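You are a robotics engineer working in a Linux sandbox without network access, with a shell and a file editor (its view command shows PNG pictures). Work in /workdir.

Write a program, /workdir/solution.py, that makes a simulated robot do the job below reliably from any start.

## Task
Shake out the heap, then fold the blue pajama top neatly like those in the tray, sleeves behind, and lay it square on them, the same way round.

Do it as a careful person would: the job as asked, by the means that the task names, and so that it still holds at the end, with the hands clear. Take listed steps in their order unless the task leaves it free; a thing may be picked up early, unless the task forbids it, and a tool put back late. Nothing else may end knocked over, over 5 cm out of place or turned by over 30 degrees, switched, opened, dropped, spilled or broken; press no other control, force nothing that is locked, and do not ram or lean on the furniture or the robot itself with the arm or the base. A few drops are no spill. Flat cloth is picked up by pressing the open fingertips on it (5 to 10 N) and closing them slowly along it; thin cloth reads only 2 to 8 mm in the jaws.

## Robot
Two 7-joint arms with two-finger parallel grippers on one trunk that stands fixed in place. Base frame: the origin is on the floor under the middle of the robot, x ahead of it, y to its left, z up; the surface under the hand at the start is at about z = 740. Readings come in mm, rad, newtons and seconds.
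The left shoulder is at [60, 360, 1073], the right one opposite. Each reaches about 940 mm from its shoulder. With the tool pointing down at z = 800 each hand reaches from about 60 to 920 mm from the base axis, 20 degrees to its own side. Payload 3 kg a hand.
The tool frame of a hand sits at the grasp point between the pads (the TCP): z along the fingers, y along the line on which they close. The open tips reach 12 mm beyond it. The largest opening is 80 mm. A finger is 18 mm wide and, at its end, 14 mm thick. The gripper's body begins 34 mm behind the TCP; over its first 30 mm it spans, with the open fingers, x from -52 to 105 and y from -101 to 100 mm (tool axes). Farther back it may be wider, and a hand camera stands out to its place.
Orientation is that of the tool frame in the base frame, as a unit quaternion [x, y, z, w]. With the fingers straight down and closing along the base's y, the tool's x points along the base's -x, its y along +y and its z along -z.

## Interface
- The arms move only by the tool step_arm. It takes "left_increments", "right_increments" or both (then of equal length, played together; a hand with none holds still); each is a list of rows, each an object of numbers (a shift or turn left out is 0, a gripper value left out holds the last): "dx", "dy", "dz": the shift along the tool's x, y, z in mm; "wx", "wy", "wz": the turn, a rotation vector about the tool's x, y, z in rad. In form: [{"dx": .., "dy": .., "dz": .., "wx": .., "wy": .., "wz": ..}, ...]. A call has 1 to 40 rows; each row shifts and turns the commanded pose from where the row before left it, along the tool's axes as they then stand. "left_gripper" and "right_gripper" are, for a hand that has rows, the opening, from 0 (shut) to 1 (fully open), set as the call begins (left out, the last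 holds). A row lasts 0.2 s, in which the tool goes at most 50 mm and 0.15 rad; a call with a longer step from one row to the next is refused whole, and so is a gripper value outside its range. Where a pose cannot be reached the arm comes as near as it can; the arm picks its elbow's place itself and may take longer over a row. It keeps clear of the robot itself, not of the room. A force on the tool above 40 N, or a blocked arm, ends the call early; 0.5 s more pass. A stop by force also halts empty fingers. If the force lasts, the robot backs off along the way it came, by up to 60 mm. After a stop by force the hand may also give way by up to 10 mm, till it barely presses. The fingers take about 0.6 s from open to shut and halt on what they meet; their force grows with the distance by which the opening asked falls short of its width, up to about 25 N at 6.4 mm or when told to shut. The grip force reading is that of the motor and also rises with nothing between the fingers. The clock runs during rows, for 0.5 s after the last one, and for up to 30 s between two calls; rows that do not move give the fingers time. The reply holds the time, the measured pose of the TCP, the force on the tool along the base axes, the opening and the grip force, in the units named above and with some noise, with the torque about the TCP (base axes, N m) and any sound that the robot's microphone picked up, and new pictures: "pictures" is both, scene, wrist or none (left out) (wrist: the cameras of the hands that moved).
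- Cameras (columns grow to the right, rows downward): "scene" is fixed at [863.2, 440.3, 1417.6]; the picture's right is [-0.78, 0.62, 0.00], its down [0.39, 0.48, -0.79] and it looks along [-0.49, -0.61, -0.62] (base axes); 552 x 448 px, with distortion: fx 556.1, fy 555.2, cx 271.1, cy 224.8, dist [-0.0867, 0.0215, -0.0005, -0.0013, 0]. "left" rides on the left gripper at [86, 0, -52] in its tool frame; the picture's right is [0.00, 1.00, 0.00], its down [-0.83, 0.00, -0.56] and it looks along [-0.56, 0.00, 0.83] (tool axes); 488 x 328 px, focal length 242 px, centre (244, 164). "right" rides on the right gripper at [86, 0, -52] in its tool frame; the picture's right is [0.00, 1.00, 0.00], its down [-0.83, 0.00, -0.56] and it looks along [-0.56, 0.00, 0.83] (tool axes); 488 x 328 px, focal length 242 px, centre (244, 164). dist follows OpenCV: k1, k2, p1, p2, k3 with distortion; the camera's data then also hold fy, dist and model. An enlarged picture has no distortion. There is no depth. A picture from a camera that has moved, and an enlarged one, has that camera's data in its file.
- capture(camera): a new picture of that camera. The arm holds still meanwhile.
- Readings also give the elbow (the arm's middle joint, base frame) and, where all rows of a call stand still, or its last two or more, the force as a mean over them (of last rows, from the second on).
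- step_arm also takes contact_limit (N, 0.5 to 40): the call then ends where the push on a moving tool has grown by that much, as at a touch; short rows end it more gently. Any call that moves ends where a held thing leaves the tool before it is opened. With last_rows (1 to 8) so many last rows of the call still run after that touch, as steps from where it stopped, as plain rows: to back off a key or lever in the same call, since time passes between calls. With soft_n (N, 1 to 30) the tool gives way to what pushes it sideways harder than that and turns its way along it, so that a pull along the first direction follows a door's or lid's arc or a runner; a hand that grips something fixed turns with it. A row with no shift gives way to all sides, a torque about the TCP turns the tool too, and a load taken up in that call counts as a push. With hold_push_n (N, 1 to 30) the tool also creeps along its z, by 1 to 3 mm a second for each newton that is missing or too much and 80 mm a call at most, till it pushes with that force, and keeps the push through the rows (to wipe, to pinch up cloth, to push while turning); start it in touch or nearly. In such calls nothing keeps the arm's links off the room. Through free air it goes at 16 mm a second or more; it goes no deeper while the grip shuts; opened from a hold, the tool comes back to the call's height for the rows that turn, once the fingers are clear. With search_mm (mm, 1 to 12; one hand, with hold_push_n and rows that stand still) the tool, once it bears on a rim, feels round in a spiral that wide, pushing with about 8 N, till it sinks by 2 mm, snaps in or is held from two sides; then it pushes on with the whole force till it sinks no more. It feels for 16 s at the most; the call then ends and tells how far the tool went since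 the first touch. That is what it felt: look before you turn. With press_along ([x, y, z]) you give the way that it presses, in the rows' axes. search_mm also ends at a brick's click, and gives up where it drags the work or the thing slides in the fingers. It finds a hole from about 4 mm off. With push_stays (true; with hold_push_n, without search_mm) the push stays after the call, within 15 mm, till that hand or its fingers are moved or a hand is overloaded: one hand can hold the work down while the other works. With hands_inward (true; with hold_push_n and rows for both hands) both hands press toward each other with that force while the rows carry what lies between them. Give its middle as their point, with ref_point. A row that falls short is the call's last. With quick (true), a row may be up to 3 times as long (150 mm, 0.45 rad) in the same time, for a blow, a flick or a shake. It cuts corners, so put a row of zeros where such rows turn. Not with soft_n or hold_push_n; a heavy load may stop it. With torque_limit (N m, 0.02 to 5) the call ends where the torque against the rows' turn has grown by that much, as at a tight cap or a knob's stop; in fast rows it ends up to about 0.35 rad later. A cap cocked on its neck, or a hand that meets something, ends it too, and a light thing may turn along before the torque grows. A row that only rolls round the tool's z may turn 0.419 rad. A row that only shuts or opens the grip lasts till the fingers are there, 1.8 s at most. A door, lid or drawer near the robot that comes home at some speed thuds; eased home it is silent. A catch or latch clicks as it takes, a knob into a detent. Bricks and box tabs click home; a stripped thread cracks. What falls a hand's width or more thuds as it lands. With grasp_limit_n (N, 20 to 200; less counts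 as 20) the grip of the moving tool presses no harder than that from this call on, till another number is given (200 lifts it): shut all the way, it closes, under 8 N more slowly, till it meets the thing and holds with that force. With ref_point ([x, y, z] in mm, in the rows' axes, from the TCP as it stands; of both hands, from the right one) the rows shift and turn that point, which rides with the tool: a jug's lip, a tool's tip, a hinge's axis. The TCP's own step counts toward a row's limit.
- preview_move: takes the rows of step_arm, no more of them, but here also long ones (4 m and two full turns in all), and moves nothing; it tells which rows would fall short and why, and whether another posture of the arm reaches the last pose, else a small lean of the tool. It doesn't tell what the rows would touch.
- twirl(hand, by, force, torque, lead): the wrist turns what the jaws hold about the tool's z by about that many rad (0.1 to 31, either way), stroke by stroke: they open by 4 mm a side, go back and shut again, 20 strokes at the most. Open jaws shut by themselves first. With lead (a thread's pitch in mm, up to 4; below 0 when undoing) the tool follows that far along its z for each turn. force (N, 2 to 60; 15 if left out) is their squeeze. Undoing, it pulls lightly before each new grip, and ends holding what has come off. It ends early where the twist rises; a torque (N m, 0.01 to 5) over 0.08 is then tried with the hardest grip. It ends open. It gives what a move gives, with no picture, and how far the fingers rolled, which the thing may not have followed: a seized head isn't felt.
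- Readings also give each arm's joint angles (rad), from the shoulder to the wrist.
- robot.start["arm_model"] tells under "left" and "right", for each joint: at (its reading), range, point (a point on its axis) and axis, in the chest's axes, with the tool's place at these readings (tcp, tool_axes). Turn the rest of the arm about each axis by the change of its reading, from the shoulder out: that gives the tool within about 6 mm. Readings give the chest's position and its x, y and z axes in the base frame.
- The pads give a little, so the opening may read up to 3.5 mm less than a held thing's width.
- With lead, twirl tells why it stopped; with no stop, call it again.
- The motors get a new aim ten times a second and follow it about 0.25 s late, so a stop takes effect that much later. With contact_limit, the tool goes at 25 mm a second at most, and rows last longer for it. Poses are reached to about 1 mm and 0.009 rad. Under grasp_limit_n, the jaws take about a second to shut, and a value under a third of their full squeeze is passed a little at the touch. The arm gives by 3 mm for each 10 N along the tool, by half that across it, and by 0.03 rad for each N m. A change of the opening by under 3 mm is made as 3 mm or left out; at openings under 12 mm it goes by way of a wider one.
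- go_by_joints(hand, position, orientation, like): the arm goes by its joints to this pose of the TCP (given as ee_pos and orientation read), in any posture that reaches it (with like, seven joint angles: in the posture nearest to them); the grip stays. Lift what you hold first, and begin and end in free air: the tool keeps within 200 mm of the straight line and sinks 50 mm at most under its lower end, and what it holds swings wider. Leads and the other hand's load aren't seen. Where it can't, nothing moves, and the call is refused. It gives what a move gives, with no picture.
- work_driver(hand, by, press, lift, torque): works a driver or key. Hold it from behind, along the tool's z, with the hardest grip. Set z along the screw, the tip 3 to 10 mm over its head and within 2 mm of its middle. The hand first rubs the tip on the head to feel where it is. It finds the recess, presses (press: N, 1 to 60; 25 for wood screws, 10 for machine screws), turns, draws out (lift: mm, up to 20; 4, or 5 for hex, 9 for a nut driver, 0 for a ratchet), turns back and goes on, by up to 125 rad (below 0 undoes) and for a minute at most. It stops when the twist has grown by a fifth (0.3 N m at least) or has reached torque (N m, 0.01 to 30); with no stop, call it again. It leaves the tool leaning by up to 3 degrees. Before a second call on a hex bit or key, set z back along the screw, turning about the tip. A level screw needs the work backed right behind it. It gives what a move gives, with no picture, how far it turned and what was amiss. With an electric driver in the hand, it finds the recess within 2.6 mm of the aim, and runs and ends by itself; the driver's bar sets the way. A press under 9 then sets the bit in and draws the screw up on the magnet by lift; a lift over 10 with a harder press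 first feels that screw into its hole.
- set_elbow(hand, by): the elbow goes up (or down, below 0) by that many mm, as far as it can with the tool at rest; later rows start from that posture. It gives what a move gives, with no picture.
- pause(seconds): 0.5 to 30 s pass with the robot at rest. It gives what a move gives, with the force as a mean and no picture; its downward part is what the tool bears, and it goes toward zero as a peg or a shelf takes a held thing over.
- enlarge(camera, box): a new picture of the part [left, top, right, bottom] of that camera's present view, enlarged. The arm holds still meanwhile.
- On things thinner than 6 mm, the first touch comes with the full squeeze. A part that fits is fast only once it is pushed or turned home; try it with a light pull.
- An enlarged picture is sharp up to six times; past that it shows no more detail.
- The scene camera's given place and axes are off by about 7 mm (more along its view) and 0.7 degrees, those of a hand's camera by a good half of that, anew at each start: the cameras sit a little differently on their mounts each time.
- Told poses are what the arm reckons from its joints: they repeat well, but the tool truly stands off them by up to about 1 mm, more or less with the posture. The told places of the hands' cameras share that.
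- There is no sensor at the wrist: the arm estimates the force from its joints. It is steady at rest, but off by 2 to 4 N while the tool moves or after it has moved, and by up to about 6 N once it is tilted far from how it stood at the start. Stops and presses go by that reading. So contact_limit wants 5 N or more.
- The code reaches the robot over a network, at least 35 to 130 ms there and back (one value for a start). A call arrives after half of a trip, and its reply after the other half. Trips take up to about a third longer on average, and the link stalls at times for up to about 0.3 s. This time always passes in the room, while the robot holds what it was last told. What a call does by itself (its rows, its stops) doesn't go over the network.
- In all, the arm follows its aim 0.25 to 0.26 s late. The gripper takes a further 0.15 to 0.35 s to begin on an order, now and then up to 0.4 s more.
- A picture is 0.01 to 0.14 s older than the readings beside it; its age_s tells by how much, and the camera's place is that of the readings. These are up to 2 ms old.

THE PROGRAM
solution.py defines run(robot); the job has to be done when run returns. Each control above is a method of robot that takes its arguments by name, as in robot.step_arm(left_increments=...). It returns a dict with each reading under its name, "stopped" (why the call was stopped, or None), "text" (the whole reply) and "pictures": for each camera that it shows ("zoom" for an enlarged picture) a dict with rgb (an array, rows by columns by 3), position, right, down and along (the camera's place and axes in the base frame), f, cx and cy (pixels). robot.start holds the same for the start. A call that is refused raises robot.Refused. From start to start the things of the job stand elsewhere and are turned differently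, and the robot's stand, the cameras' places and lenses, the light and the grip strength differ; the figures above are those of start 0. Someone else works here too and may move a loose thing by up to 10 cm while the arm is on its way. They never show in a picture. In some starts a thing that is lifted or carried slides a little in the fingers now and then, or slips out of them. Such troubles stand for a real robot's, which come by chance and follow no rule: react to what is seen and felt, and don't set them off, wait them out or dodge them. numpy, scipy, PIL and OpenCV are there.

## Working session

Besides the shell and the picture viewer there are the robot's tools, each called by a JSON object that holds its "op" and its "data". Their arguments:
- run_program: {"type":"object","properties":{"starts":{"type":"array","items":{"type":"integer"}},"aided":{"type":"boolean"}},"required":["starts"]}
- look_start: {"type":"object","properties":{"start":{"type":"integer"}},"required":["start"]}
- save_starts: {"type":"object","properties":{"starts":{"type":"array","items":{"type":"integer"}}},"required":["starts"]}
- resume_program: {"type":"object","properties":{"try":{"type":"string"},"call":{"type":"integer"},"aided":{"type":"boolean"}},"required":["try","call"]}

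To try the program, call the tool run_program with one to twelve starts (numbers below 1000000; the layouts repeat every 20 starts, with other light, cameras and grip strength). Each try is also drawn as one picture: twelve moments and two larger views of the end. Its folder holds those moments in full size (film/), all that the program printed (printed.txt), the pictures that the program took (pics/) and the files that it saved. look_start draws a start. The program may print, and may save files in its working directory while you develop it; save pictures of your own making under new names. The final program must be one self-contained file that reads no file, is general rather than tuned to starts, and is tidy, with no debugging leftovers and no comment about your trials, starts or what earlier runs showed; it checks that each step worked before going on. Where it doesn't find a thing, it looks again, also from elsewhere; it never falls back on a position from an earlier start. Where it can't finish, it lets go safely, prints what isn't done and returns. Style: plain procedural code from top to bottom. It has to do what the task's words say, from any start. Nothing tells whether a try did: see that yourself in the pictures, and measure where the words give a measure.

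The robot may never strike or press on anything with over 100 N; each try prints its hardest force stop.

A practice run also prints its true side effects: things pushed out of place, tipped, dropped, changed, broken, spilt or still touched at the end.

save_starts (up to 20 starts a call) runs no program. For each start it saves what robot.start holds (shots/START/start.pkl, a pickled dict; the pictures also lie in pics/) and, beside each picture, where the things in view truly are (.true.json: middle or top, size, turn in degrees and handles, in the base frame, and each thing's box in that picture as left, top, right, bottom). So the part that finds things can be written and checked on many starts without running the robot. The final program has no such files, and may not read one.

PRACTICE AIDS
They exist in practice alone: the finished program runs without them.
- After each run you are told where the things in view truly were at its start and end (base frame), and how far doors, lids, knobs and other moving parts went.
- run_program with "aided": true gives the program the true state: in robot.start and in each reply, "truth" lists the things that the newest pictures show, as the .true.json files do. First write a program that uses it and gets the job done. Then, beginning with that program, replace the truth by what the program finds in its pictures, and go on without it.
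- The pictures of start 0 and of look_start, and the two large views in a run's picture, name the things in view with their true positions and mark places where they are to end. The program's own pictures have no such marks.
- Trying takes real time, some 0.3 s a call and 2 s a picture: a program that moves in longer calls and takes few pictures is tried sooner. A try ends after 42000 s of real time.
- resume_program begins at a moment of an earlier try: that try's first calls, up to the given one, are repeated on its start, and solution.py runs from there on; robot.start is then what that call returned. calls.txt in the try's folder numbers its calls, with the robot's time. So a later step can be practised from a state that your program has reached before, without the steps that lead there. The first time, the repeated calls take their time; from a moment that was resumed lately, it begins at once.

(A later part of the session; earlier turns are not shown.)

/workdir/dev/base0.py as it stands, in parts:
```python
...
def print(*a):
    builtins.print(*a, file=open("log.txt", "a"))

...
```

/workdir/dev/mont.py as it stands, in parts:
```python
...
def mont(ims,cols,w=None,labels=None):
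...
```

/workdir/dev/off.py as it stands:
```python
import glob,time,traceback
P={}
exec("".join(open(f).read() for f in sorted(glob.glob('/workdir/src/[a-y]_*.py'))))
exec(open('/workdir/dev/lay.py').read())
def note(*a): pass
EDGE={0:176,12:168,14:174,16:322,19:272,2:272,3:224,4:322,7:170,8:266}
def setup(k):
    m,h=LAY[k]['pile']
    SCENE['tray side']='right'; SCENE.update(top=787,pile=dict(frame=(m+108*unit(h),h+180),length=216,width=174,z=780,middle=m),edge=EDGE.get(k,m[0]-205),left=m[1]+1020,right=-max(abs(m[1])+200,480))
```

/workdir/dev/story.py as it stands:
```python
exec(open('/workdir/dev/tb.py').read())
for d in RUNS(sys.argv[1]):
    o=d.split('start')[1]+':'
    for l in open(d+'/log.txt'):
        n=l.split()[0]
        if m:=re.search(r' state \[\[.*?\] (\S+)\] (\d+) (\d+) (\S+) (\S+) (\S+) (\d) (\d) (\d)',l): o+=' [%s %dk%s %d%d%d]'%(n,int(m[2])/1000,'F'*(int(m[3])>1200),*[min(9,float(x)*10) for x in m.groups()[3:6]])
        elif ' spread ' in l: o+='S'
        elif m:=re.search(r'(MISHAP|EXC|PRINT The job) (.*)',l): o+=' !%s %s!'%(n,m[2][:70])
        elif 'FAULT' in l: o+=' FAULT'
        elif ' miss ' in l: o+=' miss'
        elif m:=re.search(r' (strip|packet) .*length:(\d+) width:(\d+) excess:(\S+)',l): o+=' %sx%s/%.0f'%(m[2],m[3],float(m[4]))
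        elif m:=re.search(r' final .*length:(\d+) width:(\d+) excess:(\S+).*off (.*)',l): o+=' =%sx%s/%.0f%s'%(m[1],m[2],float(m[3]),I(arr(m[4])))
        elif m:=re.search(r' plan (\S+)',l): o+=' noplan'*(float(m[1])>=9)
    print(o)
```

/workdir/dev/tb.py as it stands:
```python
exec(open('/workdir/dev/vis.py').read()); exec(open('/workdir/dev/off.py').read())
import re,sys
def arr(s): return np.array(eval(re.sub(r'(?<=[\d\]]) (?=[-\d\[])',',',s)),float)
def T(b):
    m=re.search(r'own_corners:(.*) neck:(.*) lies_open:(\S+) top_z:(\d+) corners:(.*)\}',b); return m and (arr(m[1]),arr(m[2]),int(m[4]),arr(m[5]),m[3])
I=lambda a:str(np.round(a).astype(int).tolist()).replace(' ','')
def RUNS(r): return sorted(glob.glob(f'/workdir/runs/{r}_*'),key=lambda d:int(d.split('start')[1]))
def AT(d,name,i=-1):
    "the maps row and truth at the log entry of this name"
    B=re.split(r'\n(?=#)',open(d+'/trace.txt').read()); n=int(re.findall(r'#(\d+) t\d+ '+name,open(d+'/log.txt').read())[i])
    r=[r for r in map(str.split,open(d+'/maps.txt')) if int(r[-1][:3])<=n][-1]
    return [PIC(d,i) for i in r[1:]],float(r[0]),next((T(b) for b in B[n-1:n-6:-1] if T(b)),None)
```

```bash
cd /workdir; python3 dev/story.py 023; python3 dev/top.py 023 0,-1; grep -h scene runs/023*/log.txt | sed -E 's/.*z:/z:/' ; for d in runs/023*; do echo ${d##*start} leant $(grep -c leant $d/trace.txt) elbow $(grep -c set_elbow $d/trace.txt) $(tail -1 $d/log.txt); done; python3 dev/tru.py 023
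```

```text
100: [#26 27k 002] [#49 94k 990]S [#69 141k 999] FAULT !#79 the cloth slipped out of the fingers! !#87 the top did not fold neatly! [#110 129k 759]S [#131 143k 999] 452x167/5 218x177/3 =229x188/11[-3,10,6,11] =231x190/10[2,9,4,14]
101: [#29 29k 420] [#52 94k 990]S [#70 140k 999] 440x167/5 FAULT !#110 the cloth slipped out of the fingers! 227x168/6 =250x193/15[14,22,17,10] =246x195/16[13,21,13,13] =241x196/15[13,21,10,14] =237x196/14[12,21,8,14]
102: [#26 27k 002] [#48 94k 990]S [#67 138k 999] 431x173/9 210x183/5 =237x189/7[6,-2,9,19] =242x190/8[15,4,6,15]
103: [#26 26k 002] [#48 88k 980]S [#67 133k 999] 432x150/12 212x163/3 =236x176/11[10,-3,1,11] =239x175/12[16,-1,0,9]
107: [#26 28k 520] [#49 92k 990]S [#68 138k 999] 438x154/10 216x168/11 =244x187/7[3,-10,13,24] =245x187/7[5,-10,13,24] =245x187/7[5,-10,13,24] =245x189/7[6,-10,13,24] !#201 the top does not lie square on the pile! [#220 39kF 540] miss miss miss !#245 the fingers closed on no cloth! [#264 39kF 540] miss miss [#301 44k 950] [#323 56k 155] [#346 74kF 146] miss [#379 97k 950]S [#398 131k 969]S [#418 139k 999] 440x162/10 214x164/8 =240x176/12[4,-9,11,17] =240x177/12[4,-9,11,17] =240x177/11[4,-9,12,18] =239x177/11[4,-9,11,17]
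108: [#31 28k 002] [#61 92k 990]S [#89 134k 999] 431x154/7 209x163/2 =232x180/10[3,-1,7,13] =243x184/12[8,7,7,10]
109: [#26 27k 002] [#48 93k 990]S [#66 137k 999] 449x153/11 213x170/3 =215x178/3[-22,-4,14,6] =218x179/5[-5,-1,0,-2]
112: [#27 28k 430] [#50 90k 990]S [#68 136k 999] FAULT 443x170/14 215x176/4 =228x180/9[-13,20,17,-10] =237x181/7[0,12,11,-5]
114: [#27 28k 420] [#50 91k 990]S [#69 136k 999] 432x168/8 213x176/5 =240x180/5[1,-2,14,4] =245x180/5[10,-1,10,2]
117: [#29 28k 002] [#52 91k 990]S [#70 137k 999] 441x162/5 207x165/9 =229x172/4[0,10,6,-10] =235x172/7[8,4,4,-8]
119: [#29 30k 530] [#53 93k 990]S !#63 stopped in row 4 (right hand): the held thing left the tool; the comma! [#90 89k 980]S [#112 139k 999] 434x158/17 217x173/3 =222x176/12[-15,6,14,-2] =222x174/9[10,-8,-13,10]
128: [#31 28k 520] [#60 93k 990]S [#89 137k 999] 436x169/6 215x177/5 =233x188/15[3,11,2,15] =240x190/11[13,9,0,13]
100 turn_1 229x188 e11 [-3,10,6,11] >[8,0,0] 231x190 e10 [2,9,4,14] 
101 turn_3 250x193 e15 [14,22,17,10] >[13,13,0] 246x195 e16 [13,21,13,13] >[10,7,0] 241x196 e15 [13,21,10,14] >[11,9,0] 237x196 e14 [12,21,8,14] 
102 NoneNone 237x189 e7 [6,-2,9,19] >[13,-13,0] 242x190 e8 [15,4,6,15] 
103 NoneNone 236x176 e11 [10,-3,1,11] >[9,-6,0] 239x175 e12 [16,-1,0,9] 
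107 NoneNone 244x187 e7 [3,-10,13,24] >[17,-19,0] 245x187 e7 [5,-10,13,24] >[17,-19,0] 245x187 e7 [5,-10,13,24] >[17,-19,0] 245x189 e7 [6,-10,13,24] 240x176 e12 [4,-9,11,17] >[17,-20,0] 240x177 e12 [4,-9,11,17] >[17,-20,0] 240x177 e11 [4,-9,12,18] >[17,-19,0] 239x177 e11 [4,-9,11,17] miss
108 NoneNone 232x180 e10 [3,-1,7,13] >[13,-13,0] 243x184 e12 [8,7,7,10] 
109 NoneNone 215x178 e3 [-22,-4,14,6] >[30,-11,0] 218x179 e5 [-5,-1,0,-2] 
112 turn_2 228x180 e9 [-13,20,17,-10] >[29,12,0] 237x181 e7 [0,12,11,-5] 
114 NoneNone 240x180 e5 [1,-2,14,4] >[11,-2,0] 245x180 e5 [10,-1,10,2] 
117 NoneNone 229x172 e4 [0,10,6,-10] >[15,16,0] 235x172 e7 [8,4,4,-8] 
119 NoneNone 222x176 e12 [-15,6,14,-2] >[30,12,0] 222x174 e9 [10,-8,-13,10] 
128 NoneNone 233x188 e15 [3,11,2,15] >[10,-8,0] 240x190 e11 [13,9,0,13] 
z:780} top:796 tray side:right edge:196 right:-659 left:644}
z:789} top:791 tray side:right edge:226 right:-493 left:686}
z:773} top:795 tray side:right edge:278 right:-633 left:686}
z:775} top:787 tray side:right edge:228 right:-731 left:588}
z:783} top:805 tray side:right edge:196 right:-636 left:590}
z:773} top:794 tray side:right edge:280 right:-767 left:488}
z:790} top:799 tray side:right edge:228 right:-631 left:636}
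z:787} top:795 tray side:right edge:202 right:-694 left:636}
z:778} top:784 tray side:right edge:198 right:-715 left:644}
z:774} top:791 tray side:right edge:276 right:-525 left:686}
z:779} top:792 tray side:right edge:272 right:-469 left:686}
z:776} top:795 tray side:right edge:280 right:-769 left:496}
100 leant 0 elbow 4 #227 t332 real 2599
101 leant 0 elbow 3 #215 t313 real 2546
102 leant 0 elbow 4 #162 t220 real 2084
103 leant 0 elbow 7 #168 t244 real 2457
107 leant 0 elbow 19 #541 t764 real 4223
108 leant 0 elbow 14 #225 t297 real 2548
109 leant 0 elbow 1 #161 t227 real 2185
112 leant 0 elbow 3 #164 t255 real 2400
114 leant 0 elbow 5 #163 t232 real 2377
117 leant 0 elbow 6 #176 t253 real 2416
119 leant 0 elbow 4 #226 t310 real 2515
128 leant 0 elbow 6 #212 t282 real 2534
100 turn_1 pk218x177x40 hem[[10,0],[34,-48]] END u-17,-6 v-10,2 h36 neck7 hemv[-66,57]
101 turn_3 pk227x168x56 hem[[24,-8],[158,44]] END u0,-19 v-6,5 h43 neck72 hemv[-98,34]
102 NoneNone pk210x183x38 hem[[19,-4],[14,-17]] END u-12,-14 v-7,1 h35 neck9 hemv[-38,49]
103 NoneNone pk212x163x43 hem[[25,72],[17,4]] END u-7,-17 v-15,-3 h38 neck19 hemv[-44,39]
107 NoneNone pk214x164x46 hem[[24,-5],[21,-25]] END u-19,-7 v-23,0 h46 neck34 hemv[-28,53]
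108 NoneNone pk209x163x41 hem[[13,-2],[9,-36]] END u-21,-3 v-10,-6 h41 neck-12 hemv[-18,81]
109 NoneNone pk213x170x46 hem[[11,24],[18,-1]] END u-23,-13 v-8,-7 h42 neck-3 hemv[-24,55]
112 turn_2 pk215x176x39 hem[[12,15],[37,-32]] END u-26,3 v4,-16 h38 neck-10 hemv[-84,30]
114 NoneNone pk213x176x36 hem[[27,7],[23,-23]] END u-6,-11 v-13,-10 h39 neck22 hemv[-25,51]
117 NoneNone pk207x165x46 hem[[8,23],[8,-4]] END u-12,-10 v-11,-15 h40 neck6 hemv[-56,25]
119 NoneNone pk217x173x45 hem[[28,7],[13,-10]] END u-14,-27 v-16,0 h35 neck17 hemv[-23,41]
128 NoneNone pk215x177x40 hem[[16,24],[7,0]] END u-16,-14 v-8,5 h38 neck25 hemv[-51,47]
```

View /tmp/m.png

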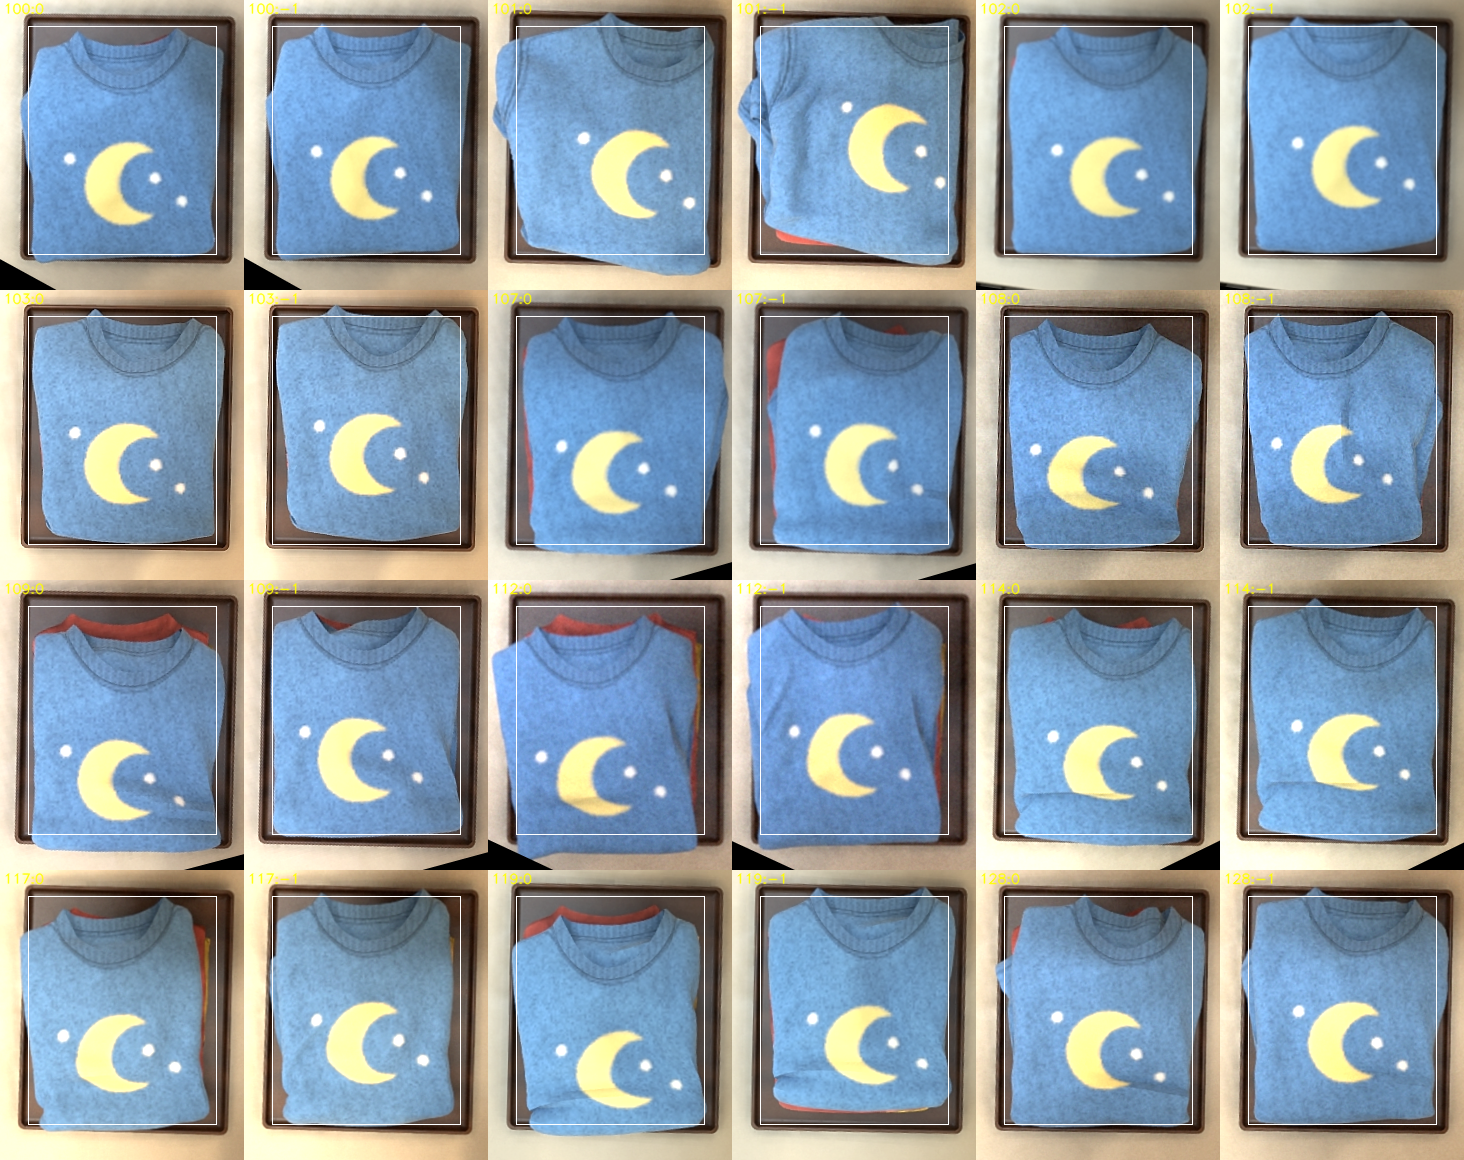

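```bash
cd /workdir && cat > dev/pr.py <<'E'
# pr.py run : z and force through each press
exec(open('/workdir/dev/tb.py').read())
for d in RUNS(sys.argv[1]):
    if len(sys.argv)>3 and d.split('start')[1] not in sys.argv[3].split(','): continue
    B=re.split(r'\n(?=#)',open(d+'/trace.txt').read()); o=[]; cur=None
    def zf(b,h):
        m=re.search(r'^    %s \[\S+ \S+ (\S+)\] F\[\S+ \S+ (\S+)\] gap (\S+)'%h,b,re.M); return m and (float(m[1]),float(m[2]),float(m[3]))
    for i,b in enumerate(B):
        if 'hold_push' in b.split('\n')[0] or 'contact_limit' in b.split('\n')[0] and zf(b,'r')[0]<900:
            if cur is None: cur=[next(x for x in B[i-1::-1] if zf(x,'l'))]; o.append((i,cur))
            cur.append(b)
        else: cur=None
    for i,c in o:
        hs=[h for h in 'lr' if zf(c[-1],h)[0]<880]
        if len(hs)==int(sys.argv[2]): print(d.split('start')[1],'#%d'%i,' | '.join(' '.join('%.0f/%.1f'%zf(b,h)[:2] for b in c)+' g%.1f'%zf(c[-1],h)[2] for h in hs))
E
python3 dev/pr.py 023 1; python3 dev/pr.py 023 2 107,119,114
```

```text
100 #10 831/1.7 827/1.2 824/1.1 820/1.1 818/0.7 813/1.1 810/0.7 g40.1
100 #211 828/1.9 826/2.6 825/2.5 823/2.2 822/2.4 820/2.6 819/2.4 817/2.1 g75.6
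101 #11 840/-1.5 833/-0.8 828/-2.0 821/-0.7 816/-0.4 810/0.2 805/1.4 g40.0
101 #166 824/-1.1 819/-1.6 812/-0.9 808/-0.1 804/3.0 803/6.0 g76.8
101 #182 823/-0.6 818/-1.0 812/-0.6 808/-0.3 804/3.0 803/6.0 g76.8
101 #198 823/-1.7 817/-0.6 812/-0.5 807/0.4 804/4.0 803/3.0 g76.8
102 #10 826/1.3 824/2.5 821/2.4 819/1.2 817/0.9 813/1.0 809/1.0 g40.0
102 #147 827/-0.1 823/0.7 819/1.7 818/2.4 816/2.8 815/3.0 811/0.4 g77.6
103 #10 826/-0.2 822/1.0 819/1.4 815/-0.1 810/0.0 805/0.5 801/-1.9 g40.1
103 #152 820/0.4 815/1.8 813/2.3 812/2.8 810/2.2 809/2.9 808/4.0 807/4.0 g76.6
107 #10 835/0.6 831/1.0 828/0.3 825/1.0 823/1.5 821/1.5 819/1.5 g40.0
107 #154 838/1.0 836/0.9 832/1.1 830/0.6 827/1.1 825/0.8 822/1.3 818/0.4 g77.0
107 #170 837/2.2 836/2.0 834/1.9 832/2.2 830/2.6 829/2.8 827/3.0 823/2.0 g79.9
107 #186 837/0.9 834/1.2 831/0.9 829/1.0 826/0.9 824/0.8 822/2.2 815/-0.6 g77.0
107 #224 844/0.3 839/1.5 836/1.5 834/2.2 832/2.4 829/2.3 827/2.5 826/2.4 g0.0
107 #234 844/1.8 841/2.8 838/3.0 835/4.0 834/3.0 g0.0
107 #241 845/2.9 841/3.0 839/2.8 g0.0
107 #268 844/1.4 841/1.9 839/1.9 836/2.4 834/2.9 832/2.5 830/3.0 830/3.0 g0.0
107 #278 844/2.7 841/3.0 842/3.0 g0.0
107 #283 844/0.4 837/1.3 832/1.6 828/1.6 824/1.0 818/0.7 813/1.1 804/8.0 g3.9
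107 #305 780/0.5 774/1.8 771/1.7 767/1.6 764/2.1 761/1.6 758/2.3 755/6.0 g2.7
107 #501 837/2.6 835/3.0 833/3.0 g79.7
107 #514 837/2.7 836/2.4 834/3.0 832/2.2 g76.6
107 #527 837/2.3 836/3.0 832/1.4 g79.7
108 #10 825/2.2 823/1.6 820/0.3 816/2.1 813/1.3 811/2.2 808/1.7 g40.0
108 #199 826/-0.5 821/-0.4 816/2.3 815/1.5 812/2.7 810/1.8 809/3.0 806/3.0 g76.6
109 #10 842/0.6 837/0.1 832/0.6 828/-0.7 823/0.4 818/0.0 813/0.2 g39.9
109 #145 832/0.9 828/-0.1 823/-0.2 819/1.1 817/1.0 815/-0.4 811/4.0 809/3.0 g76.9
112 #10 840/0.9 834/-0.5 829/-0.3 824/-1.1 819/0.2 813/0.0 809/0.1 g40.0
112 #150 827/-0.4 823/-0.3 818/0.3 814/0.8 811/3.0 806/3.0 g76.2
114 #10 828/-1.9 824/-1.4 817/-1.4 812/0.3 807/-1.0 802/-1.0 798/6.0 g40.0
114 #151 815/-0.1 812/0.6 809/4.0 807/2.9 g77.0
117 #11 826/0.2 821/1.0 817/0.6 813/0.8 810/1.7 807/1.8 805/1.7 g40.0
117 #158 823/1.0 821/2.0 819/2.0 817/2.3 815/2.3 814/4.0 811/1.5 g75.9
119 #11 830/0.7 825/1.0 822/-0.2 816/1.7 814/1.2 811/0.5 806/-0.4 g40.0
119 #209 823/-1.4 818/-1.0 812/0.4 810/4.0 808/7.0 g76.4
128 #10 828/1.2 824/1.3 822/1.3 819/1.4 816/1.0 813/0.9 809/1.4 g40.1
128 #194 827/0.0 823/1.2 821/1.8 819/2.3 817/2.7 816/3.0 814/1.6 g76.2
107 #30 779/0.4 773/0.6 769/1.0 765/1.5 762/1.1 759/1.0 757/5.0 756/7.0 g6.2 | 780/2.0 777/2.2 774/2.2 771/2.9 768/2.3 766/3.0 764/2.6 755/7.0 g3.8
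107 #53 764/1.3 760/1.9 758/1.2 756/4.0 755/7.0 g4.5 | 765/2.3 762/2.8 759/3.0 757/3.0 755/7.0 g4.2
107 #72 758/0.8 756/3.0 755/6.0 755/10.0 g4.2 | 759/2.5 757/2.8 756/6.0 756/6.0 g2.5
107 #88 758/2.7 756/7.0 756/7.0 756/7.0 g3.4 | 759/2.6 755/2.8 754/6.0 755/8.0 g3.4
107 #103 761/0.5 758/2.4 757/6.0 757/7.0 g3.2 | 761/4.0 760/4.0 758/5.0 757/8.0 g7.1
107 #130 764/2.0 762/2.9 760/4.0 761/7.0 g7.3 | 764/1.8 762/4.0 761/7.0 762/8.0 g5.5
107 #327 778/1.4 775/1.0 770/1.9 768/1.0 764/0.8 758/1.0 756/5.0 756/7.0 g4.5 | 779/2.5 777/2.9 776/2.9 774/2.9 772/3.0 770/3.0 768/2.3 760/5.0 g2.9
107 #350 778/0.8 775/1.0 773/0.5 768/-0.1 763/1.3 762/1.1 760/2.5 758/11.0 g5.7 | 780/2.5 777/2.6 775/2.7 773/2.6 770/2.3 767/2.5 765/2.6 763/2.7 g0.0
107 #360 758/11.0 758/10.0 758/8.0 758/10.0 758/11.0 758/9.0 758/9.0 g5.7 | 780/1.1 773/1.5 770/0.4 762/0.1 756/0.9 754/8.0 755/9.0 g5.3
107 #383 763/0.8 758/0.5 756/6.0 756/6.0 756/6.0 g3.8 | 764/-0.3 758/1.5 756/1.8 755/6.0 755/7.0 g4.8
107 #402 764/0.6 759/1.3 757/1.5 756/4.0 756/6.0 755/9.0 g4.3 | 764/2.6 761/2.9 759/2.7 757/2.9 756/5.0 756/7.0 g4.2
107 #422 758/1.6 758/5.0 757/7.0 g4.9 | 758/1.5 757/4.0 757/7.0 g4.1
107 #436 758/0.1 754/4.0 755/7.0 g4.3 | 758/2.6 757/4.0 755/7.0 g2.1
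107 #450 763/0.4 759/5.0 758/7.0 g3.4 | 762/2.8 758/4.0 758/8.0 g2.9
107 #475 764/1.9 763/4.0 763/7.0 g5.6 | 764/2.5 762/5.0 760/8.0 g7.1
114 #31 780/1.0 775/1.8 773/0.2 767/1.1 764/0.3 758/2.3 756/4.0 756/8.0 g4.3 | 781/-0.7 773/-1.7 765/0.3 760/-0.7 755/4.0 755/6.0 754/8.0 755/7.0 g4.9
114 #54 764/0.3 759/1.7 757/1.1 755/4.0 755/7.0 g2.2 | 765/-0.8 758/-1.3 755/10.0 755/5.0 756/8.0 g2.0
114 #73 758/1.5 757/4.0 757/6.0 g2.9 | 759/-1.4 755/4.0 755/6.0 g4.0
114 #87 757/2.1 756/6.0 756/7.0 g2.5 | 758/-2.3 755/6.0 755/7.0 g3.1
114 #101 759/-0.2 758/4.0 758/7.0 758/8.0 g2.7 | 761/0.3 757/1.7 757/5.0 757/7.0 g3.4
114 #126 764/1.3 762/3.0 761/5.0 761/8.0 g6.1 | 764/0.7 762/4.0 761/7.0 761/7.0 g6.7
119 #34 779/-0.4 774/0.4 769/1.0 763/-1.2 757/0.8 756/5.0 755/7.0 g4.2 | 779/-1.6 773/0.0 767/-1.8 761/-0.6 757/6.0 757/6.0 756/7.0 g4.9
119 #58 764/0.6 759/0.0 755/3.0 755/7.0 755/9.0 g2.2 | 764/1.3 761/-0.1 756/1.2 756/6.0 756/7.0 g2.0
119 #95 764/1.3 761/-0.1 756/2.3 756/8.0 756/8.0 g3.0 | 765/-1.1 758/-0.8 755/7.0 755/7.0 756/5.0 g2.1
119 #117 758/1.0 757/8.0 757/7.0 g5.1 | 759/-0.5 755/7.0 755/7.0 g3.6
119 #132 758/-1.0 756/8.0 756/7.0 g3.0 | 757/-1.5 756/5.0 756/8.0 g4.5
119 #149 761/1.3 758/-0.6 756/6.0 756/8.0 g4.2 | 762/-0.5 758/3.0 757/5.0 757/7.0 g4.3
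119 #181 764/0.0 761/7.0 761/7.0 761/8.0 g8.1 | 764/-0.2 761/2.8 761/5.0 760/7.0 g7.9
```

```bash
cd /workdir && python3 - <<'E'
exec(open('/workdir/dev/tb.py').read())
ims=[];labs=[]
for k in (114,119,109):
    d=f'/workdir/runs/023_start{k}'; M=re.findall(r'shots a (\S+)',open(d+'/log.txt').read())
    ims.append(cv2.resize(cv2.imread(f'{d}/p{M[-1]}.png'),(440,400))); labs.append(str(k))
print(sorted(glob.glob('/workdir/runs/023_start114/film/*')))
for k in (114,119,109):
    f=sorted(glob.glob(f'/workdir/runs/023_start{k}/film/*'))
    im=cv2.imread(f[-1]); print(im.shape); ims.append(cv2.resize(im,(440,400))); labs.append(str(k))
cv2.imwrite('/tmp/m.png',mont(ims,3,None,labs))
E
```

```text
['/workdir/runs/023_start114/film/00_0s.png', '/workdir/runs/023_start114/film/01_17s.png', '/workdir/runs/023_start114/film/02_29s.png', '/workdir/runs/023_start114/film/03_49s.png', '/workdir/runs/023_start114/film/04_71s.png', '/workdir/runs/023_start114/film/05_89s.png', '/workdir/runs/023_start114/film/06_100s.png', '/workdir/runs/023_start114/film/07_119s.png', '/workdir/runs/023_start114/film/08_148s.png', '/workdir/runs/023_start114/film/09_181s.png', '/workdir/runs/023_start114/film/10_202s.png', '/workdir/runs/023_start114/film/11_232s.png']
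(400, 640, 3)
(400, 640, 3)
(400, 640, 3)
```

View /tmp/m.png

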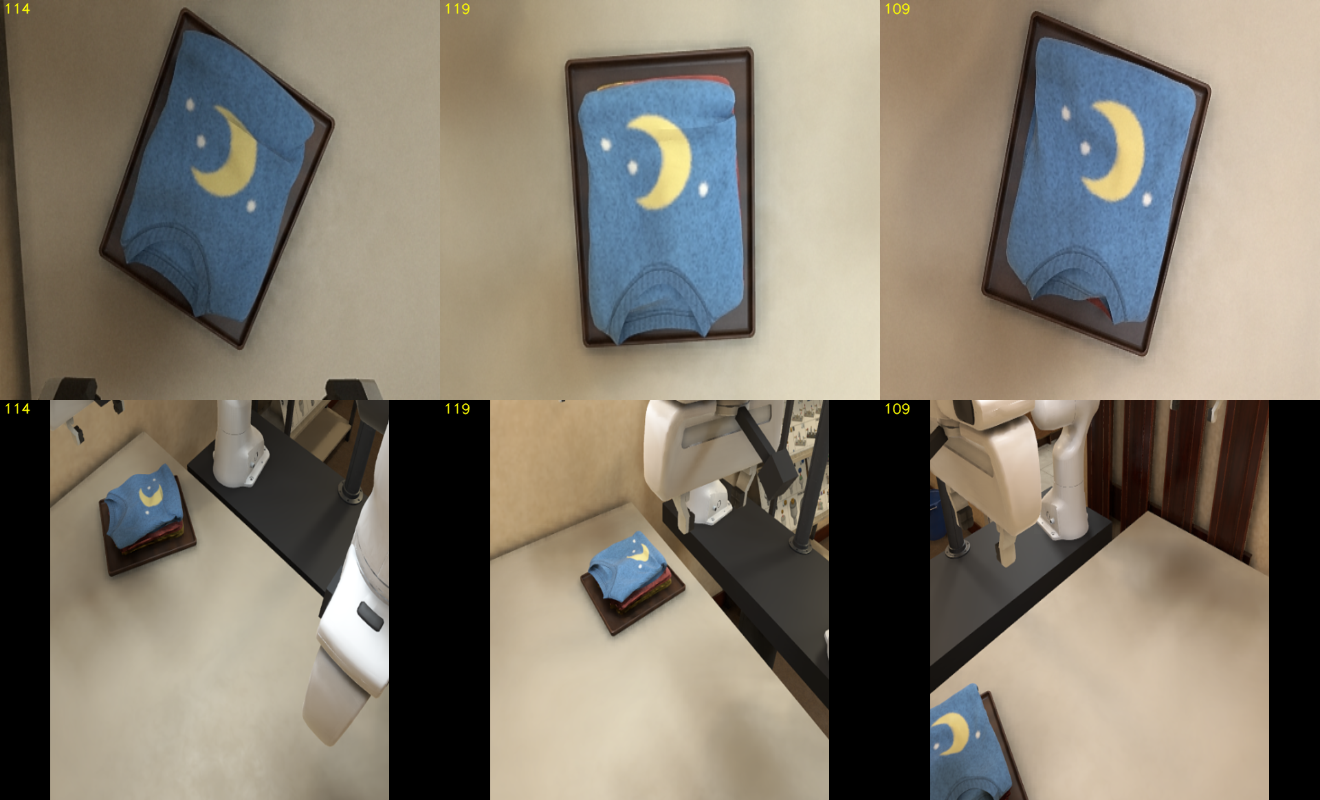

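View /workdir/dev/fin_020.png

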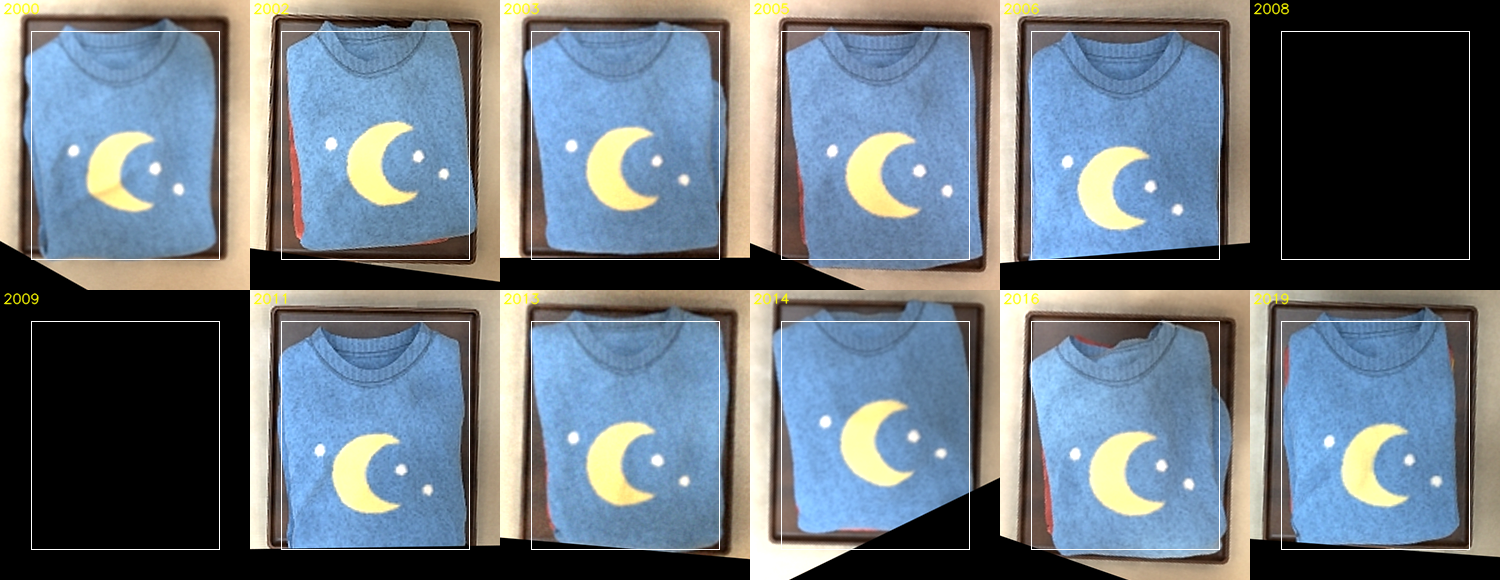

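```bash
cd /workdir && python3 dev/top.py 017 0,-1 | cut -c1-110; for k in 114 119 103 102 109; do d=runs/023_start$k; n=$(grep " carry " $d/log.txt | tail -1); echo $k ${n:0:330}; done
```

```text
1 h15/32/0,r8,t0 235x185 e7 [-2,8,15,5] >[18,-3,0] 244x182 e7 [10,7,13,4] 
4 h26/32/0,r32,t0 225x194 e8 [-7,11,5,10] >[15,-14,0] 228x193 e6 [4,9,0,11] 
7 h15/32/6,r22,t0 243x183 e8 [5,-5,16,20] >[25,25,0] 243x186 e8 [11,12,9,0] 
8 h10/44/5,r8,t0 237x177 e10 [8,-10,6,14] >[18,18,0] 244x170 e12 [16,0,4,4] 
10 h15/32/6,r32,t0 233x168 e8 [-10,6,16,-9] >[16,-17,0] 241x166 e11 [1,1,13,-4] 
12 h10/44/5,r22,t8 230x182 e4 [-10,10,16,-6] >[25,-10,0] 233x177 e7 [2,-4,6,7] 
13 h15/32/6,r8,t8 229x180 e6 [-8,7,12,-3] >[19,-9,0] 236x179 e6 [4,4,7,-1] 
15 h15/32/0,r22,t0 238x184 e13 [-3,13,13,3] >[11,-23,0] 242x178 e15 [7,8,10,6] 
16 h26/32/0,r8,t8 223x186 e3 [-10,4,13,6] >[17,7,0] 230x182 e4 [3,4,7,5] 
17 h15/32/0,r32,t8 231x189 e6 [-6,26,16,-10] >[18,-41,0] 239x190 e9 [4,14,10,6] 
18 h10/44/5,r32,t8 218x175 e7 [-12,-8,6,8] >[18,15,0] 224x172 e6 [4,0,-6,-4] 
19 h26/32/0,r22,t8 231x192 e6 [-12,15,17,3] >[19,-12,0] 240x185 e8 [4,11,12,5] 
114 #122 t175 carry -25 {left:[568 101 753 -148 -15 -9] right:[456 24 753 40 13 11]} {left:[533 -417 1021 -118 31 -43] right:[482 -548 1027 70 3 10]} {left:[354 -334 816 -118 0.62 -20] right:[300 -464 816 70 -11 21]}
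119 #176 t241 carry -5 {left:[610 245 753 -157 -18 -8] right:[485 192 753 31 17 10]} {left:[614 -106 1039 -84 -2.50 -18] right:[626 -247 1039 104 -0.91 18]} {left:[387 -128 824 -84 -5 -17] right:[399 -267 824 104 -7 15]}
103 #123 t178 carry -25 {left:[561 97 753 -150 -16 -10] right:[457 20 753 36 14 11]} {left:[547 -378 1021 -95 25 -32] right:[560 -513 1024 91 -14 8]} {left:[351 -387 819 -95 11 -18] right:[360 -521 819 91 -14 17]}
102 #121 t163 carry -5 {left:[620 130 753 -154 -16 -8] right:[494 56 753 35 14 10]} {left:[590 -256 1035 -86 7 -19] right:[614 -406 1035 103 -3 15]} {left:[369 -290 827 -86 11 -16] right:[396 -439 827 103 -11 15]}
109 #119 t168 carry -5 {left:[548 92 753 -152 -16 -9] right:[435 20 753 38 13 11]} {left:[592 -314 1043 -108 17 -28] right:[565 -451 1045 81 1.03 14]} {left:[372 -262 831 -108 7 -20] right:[346 -398 831 81 -11 19]}
```

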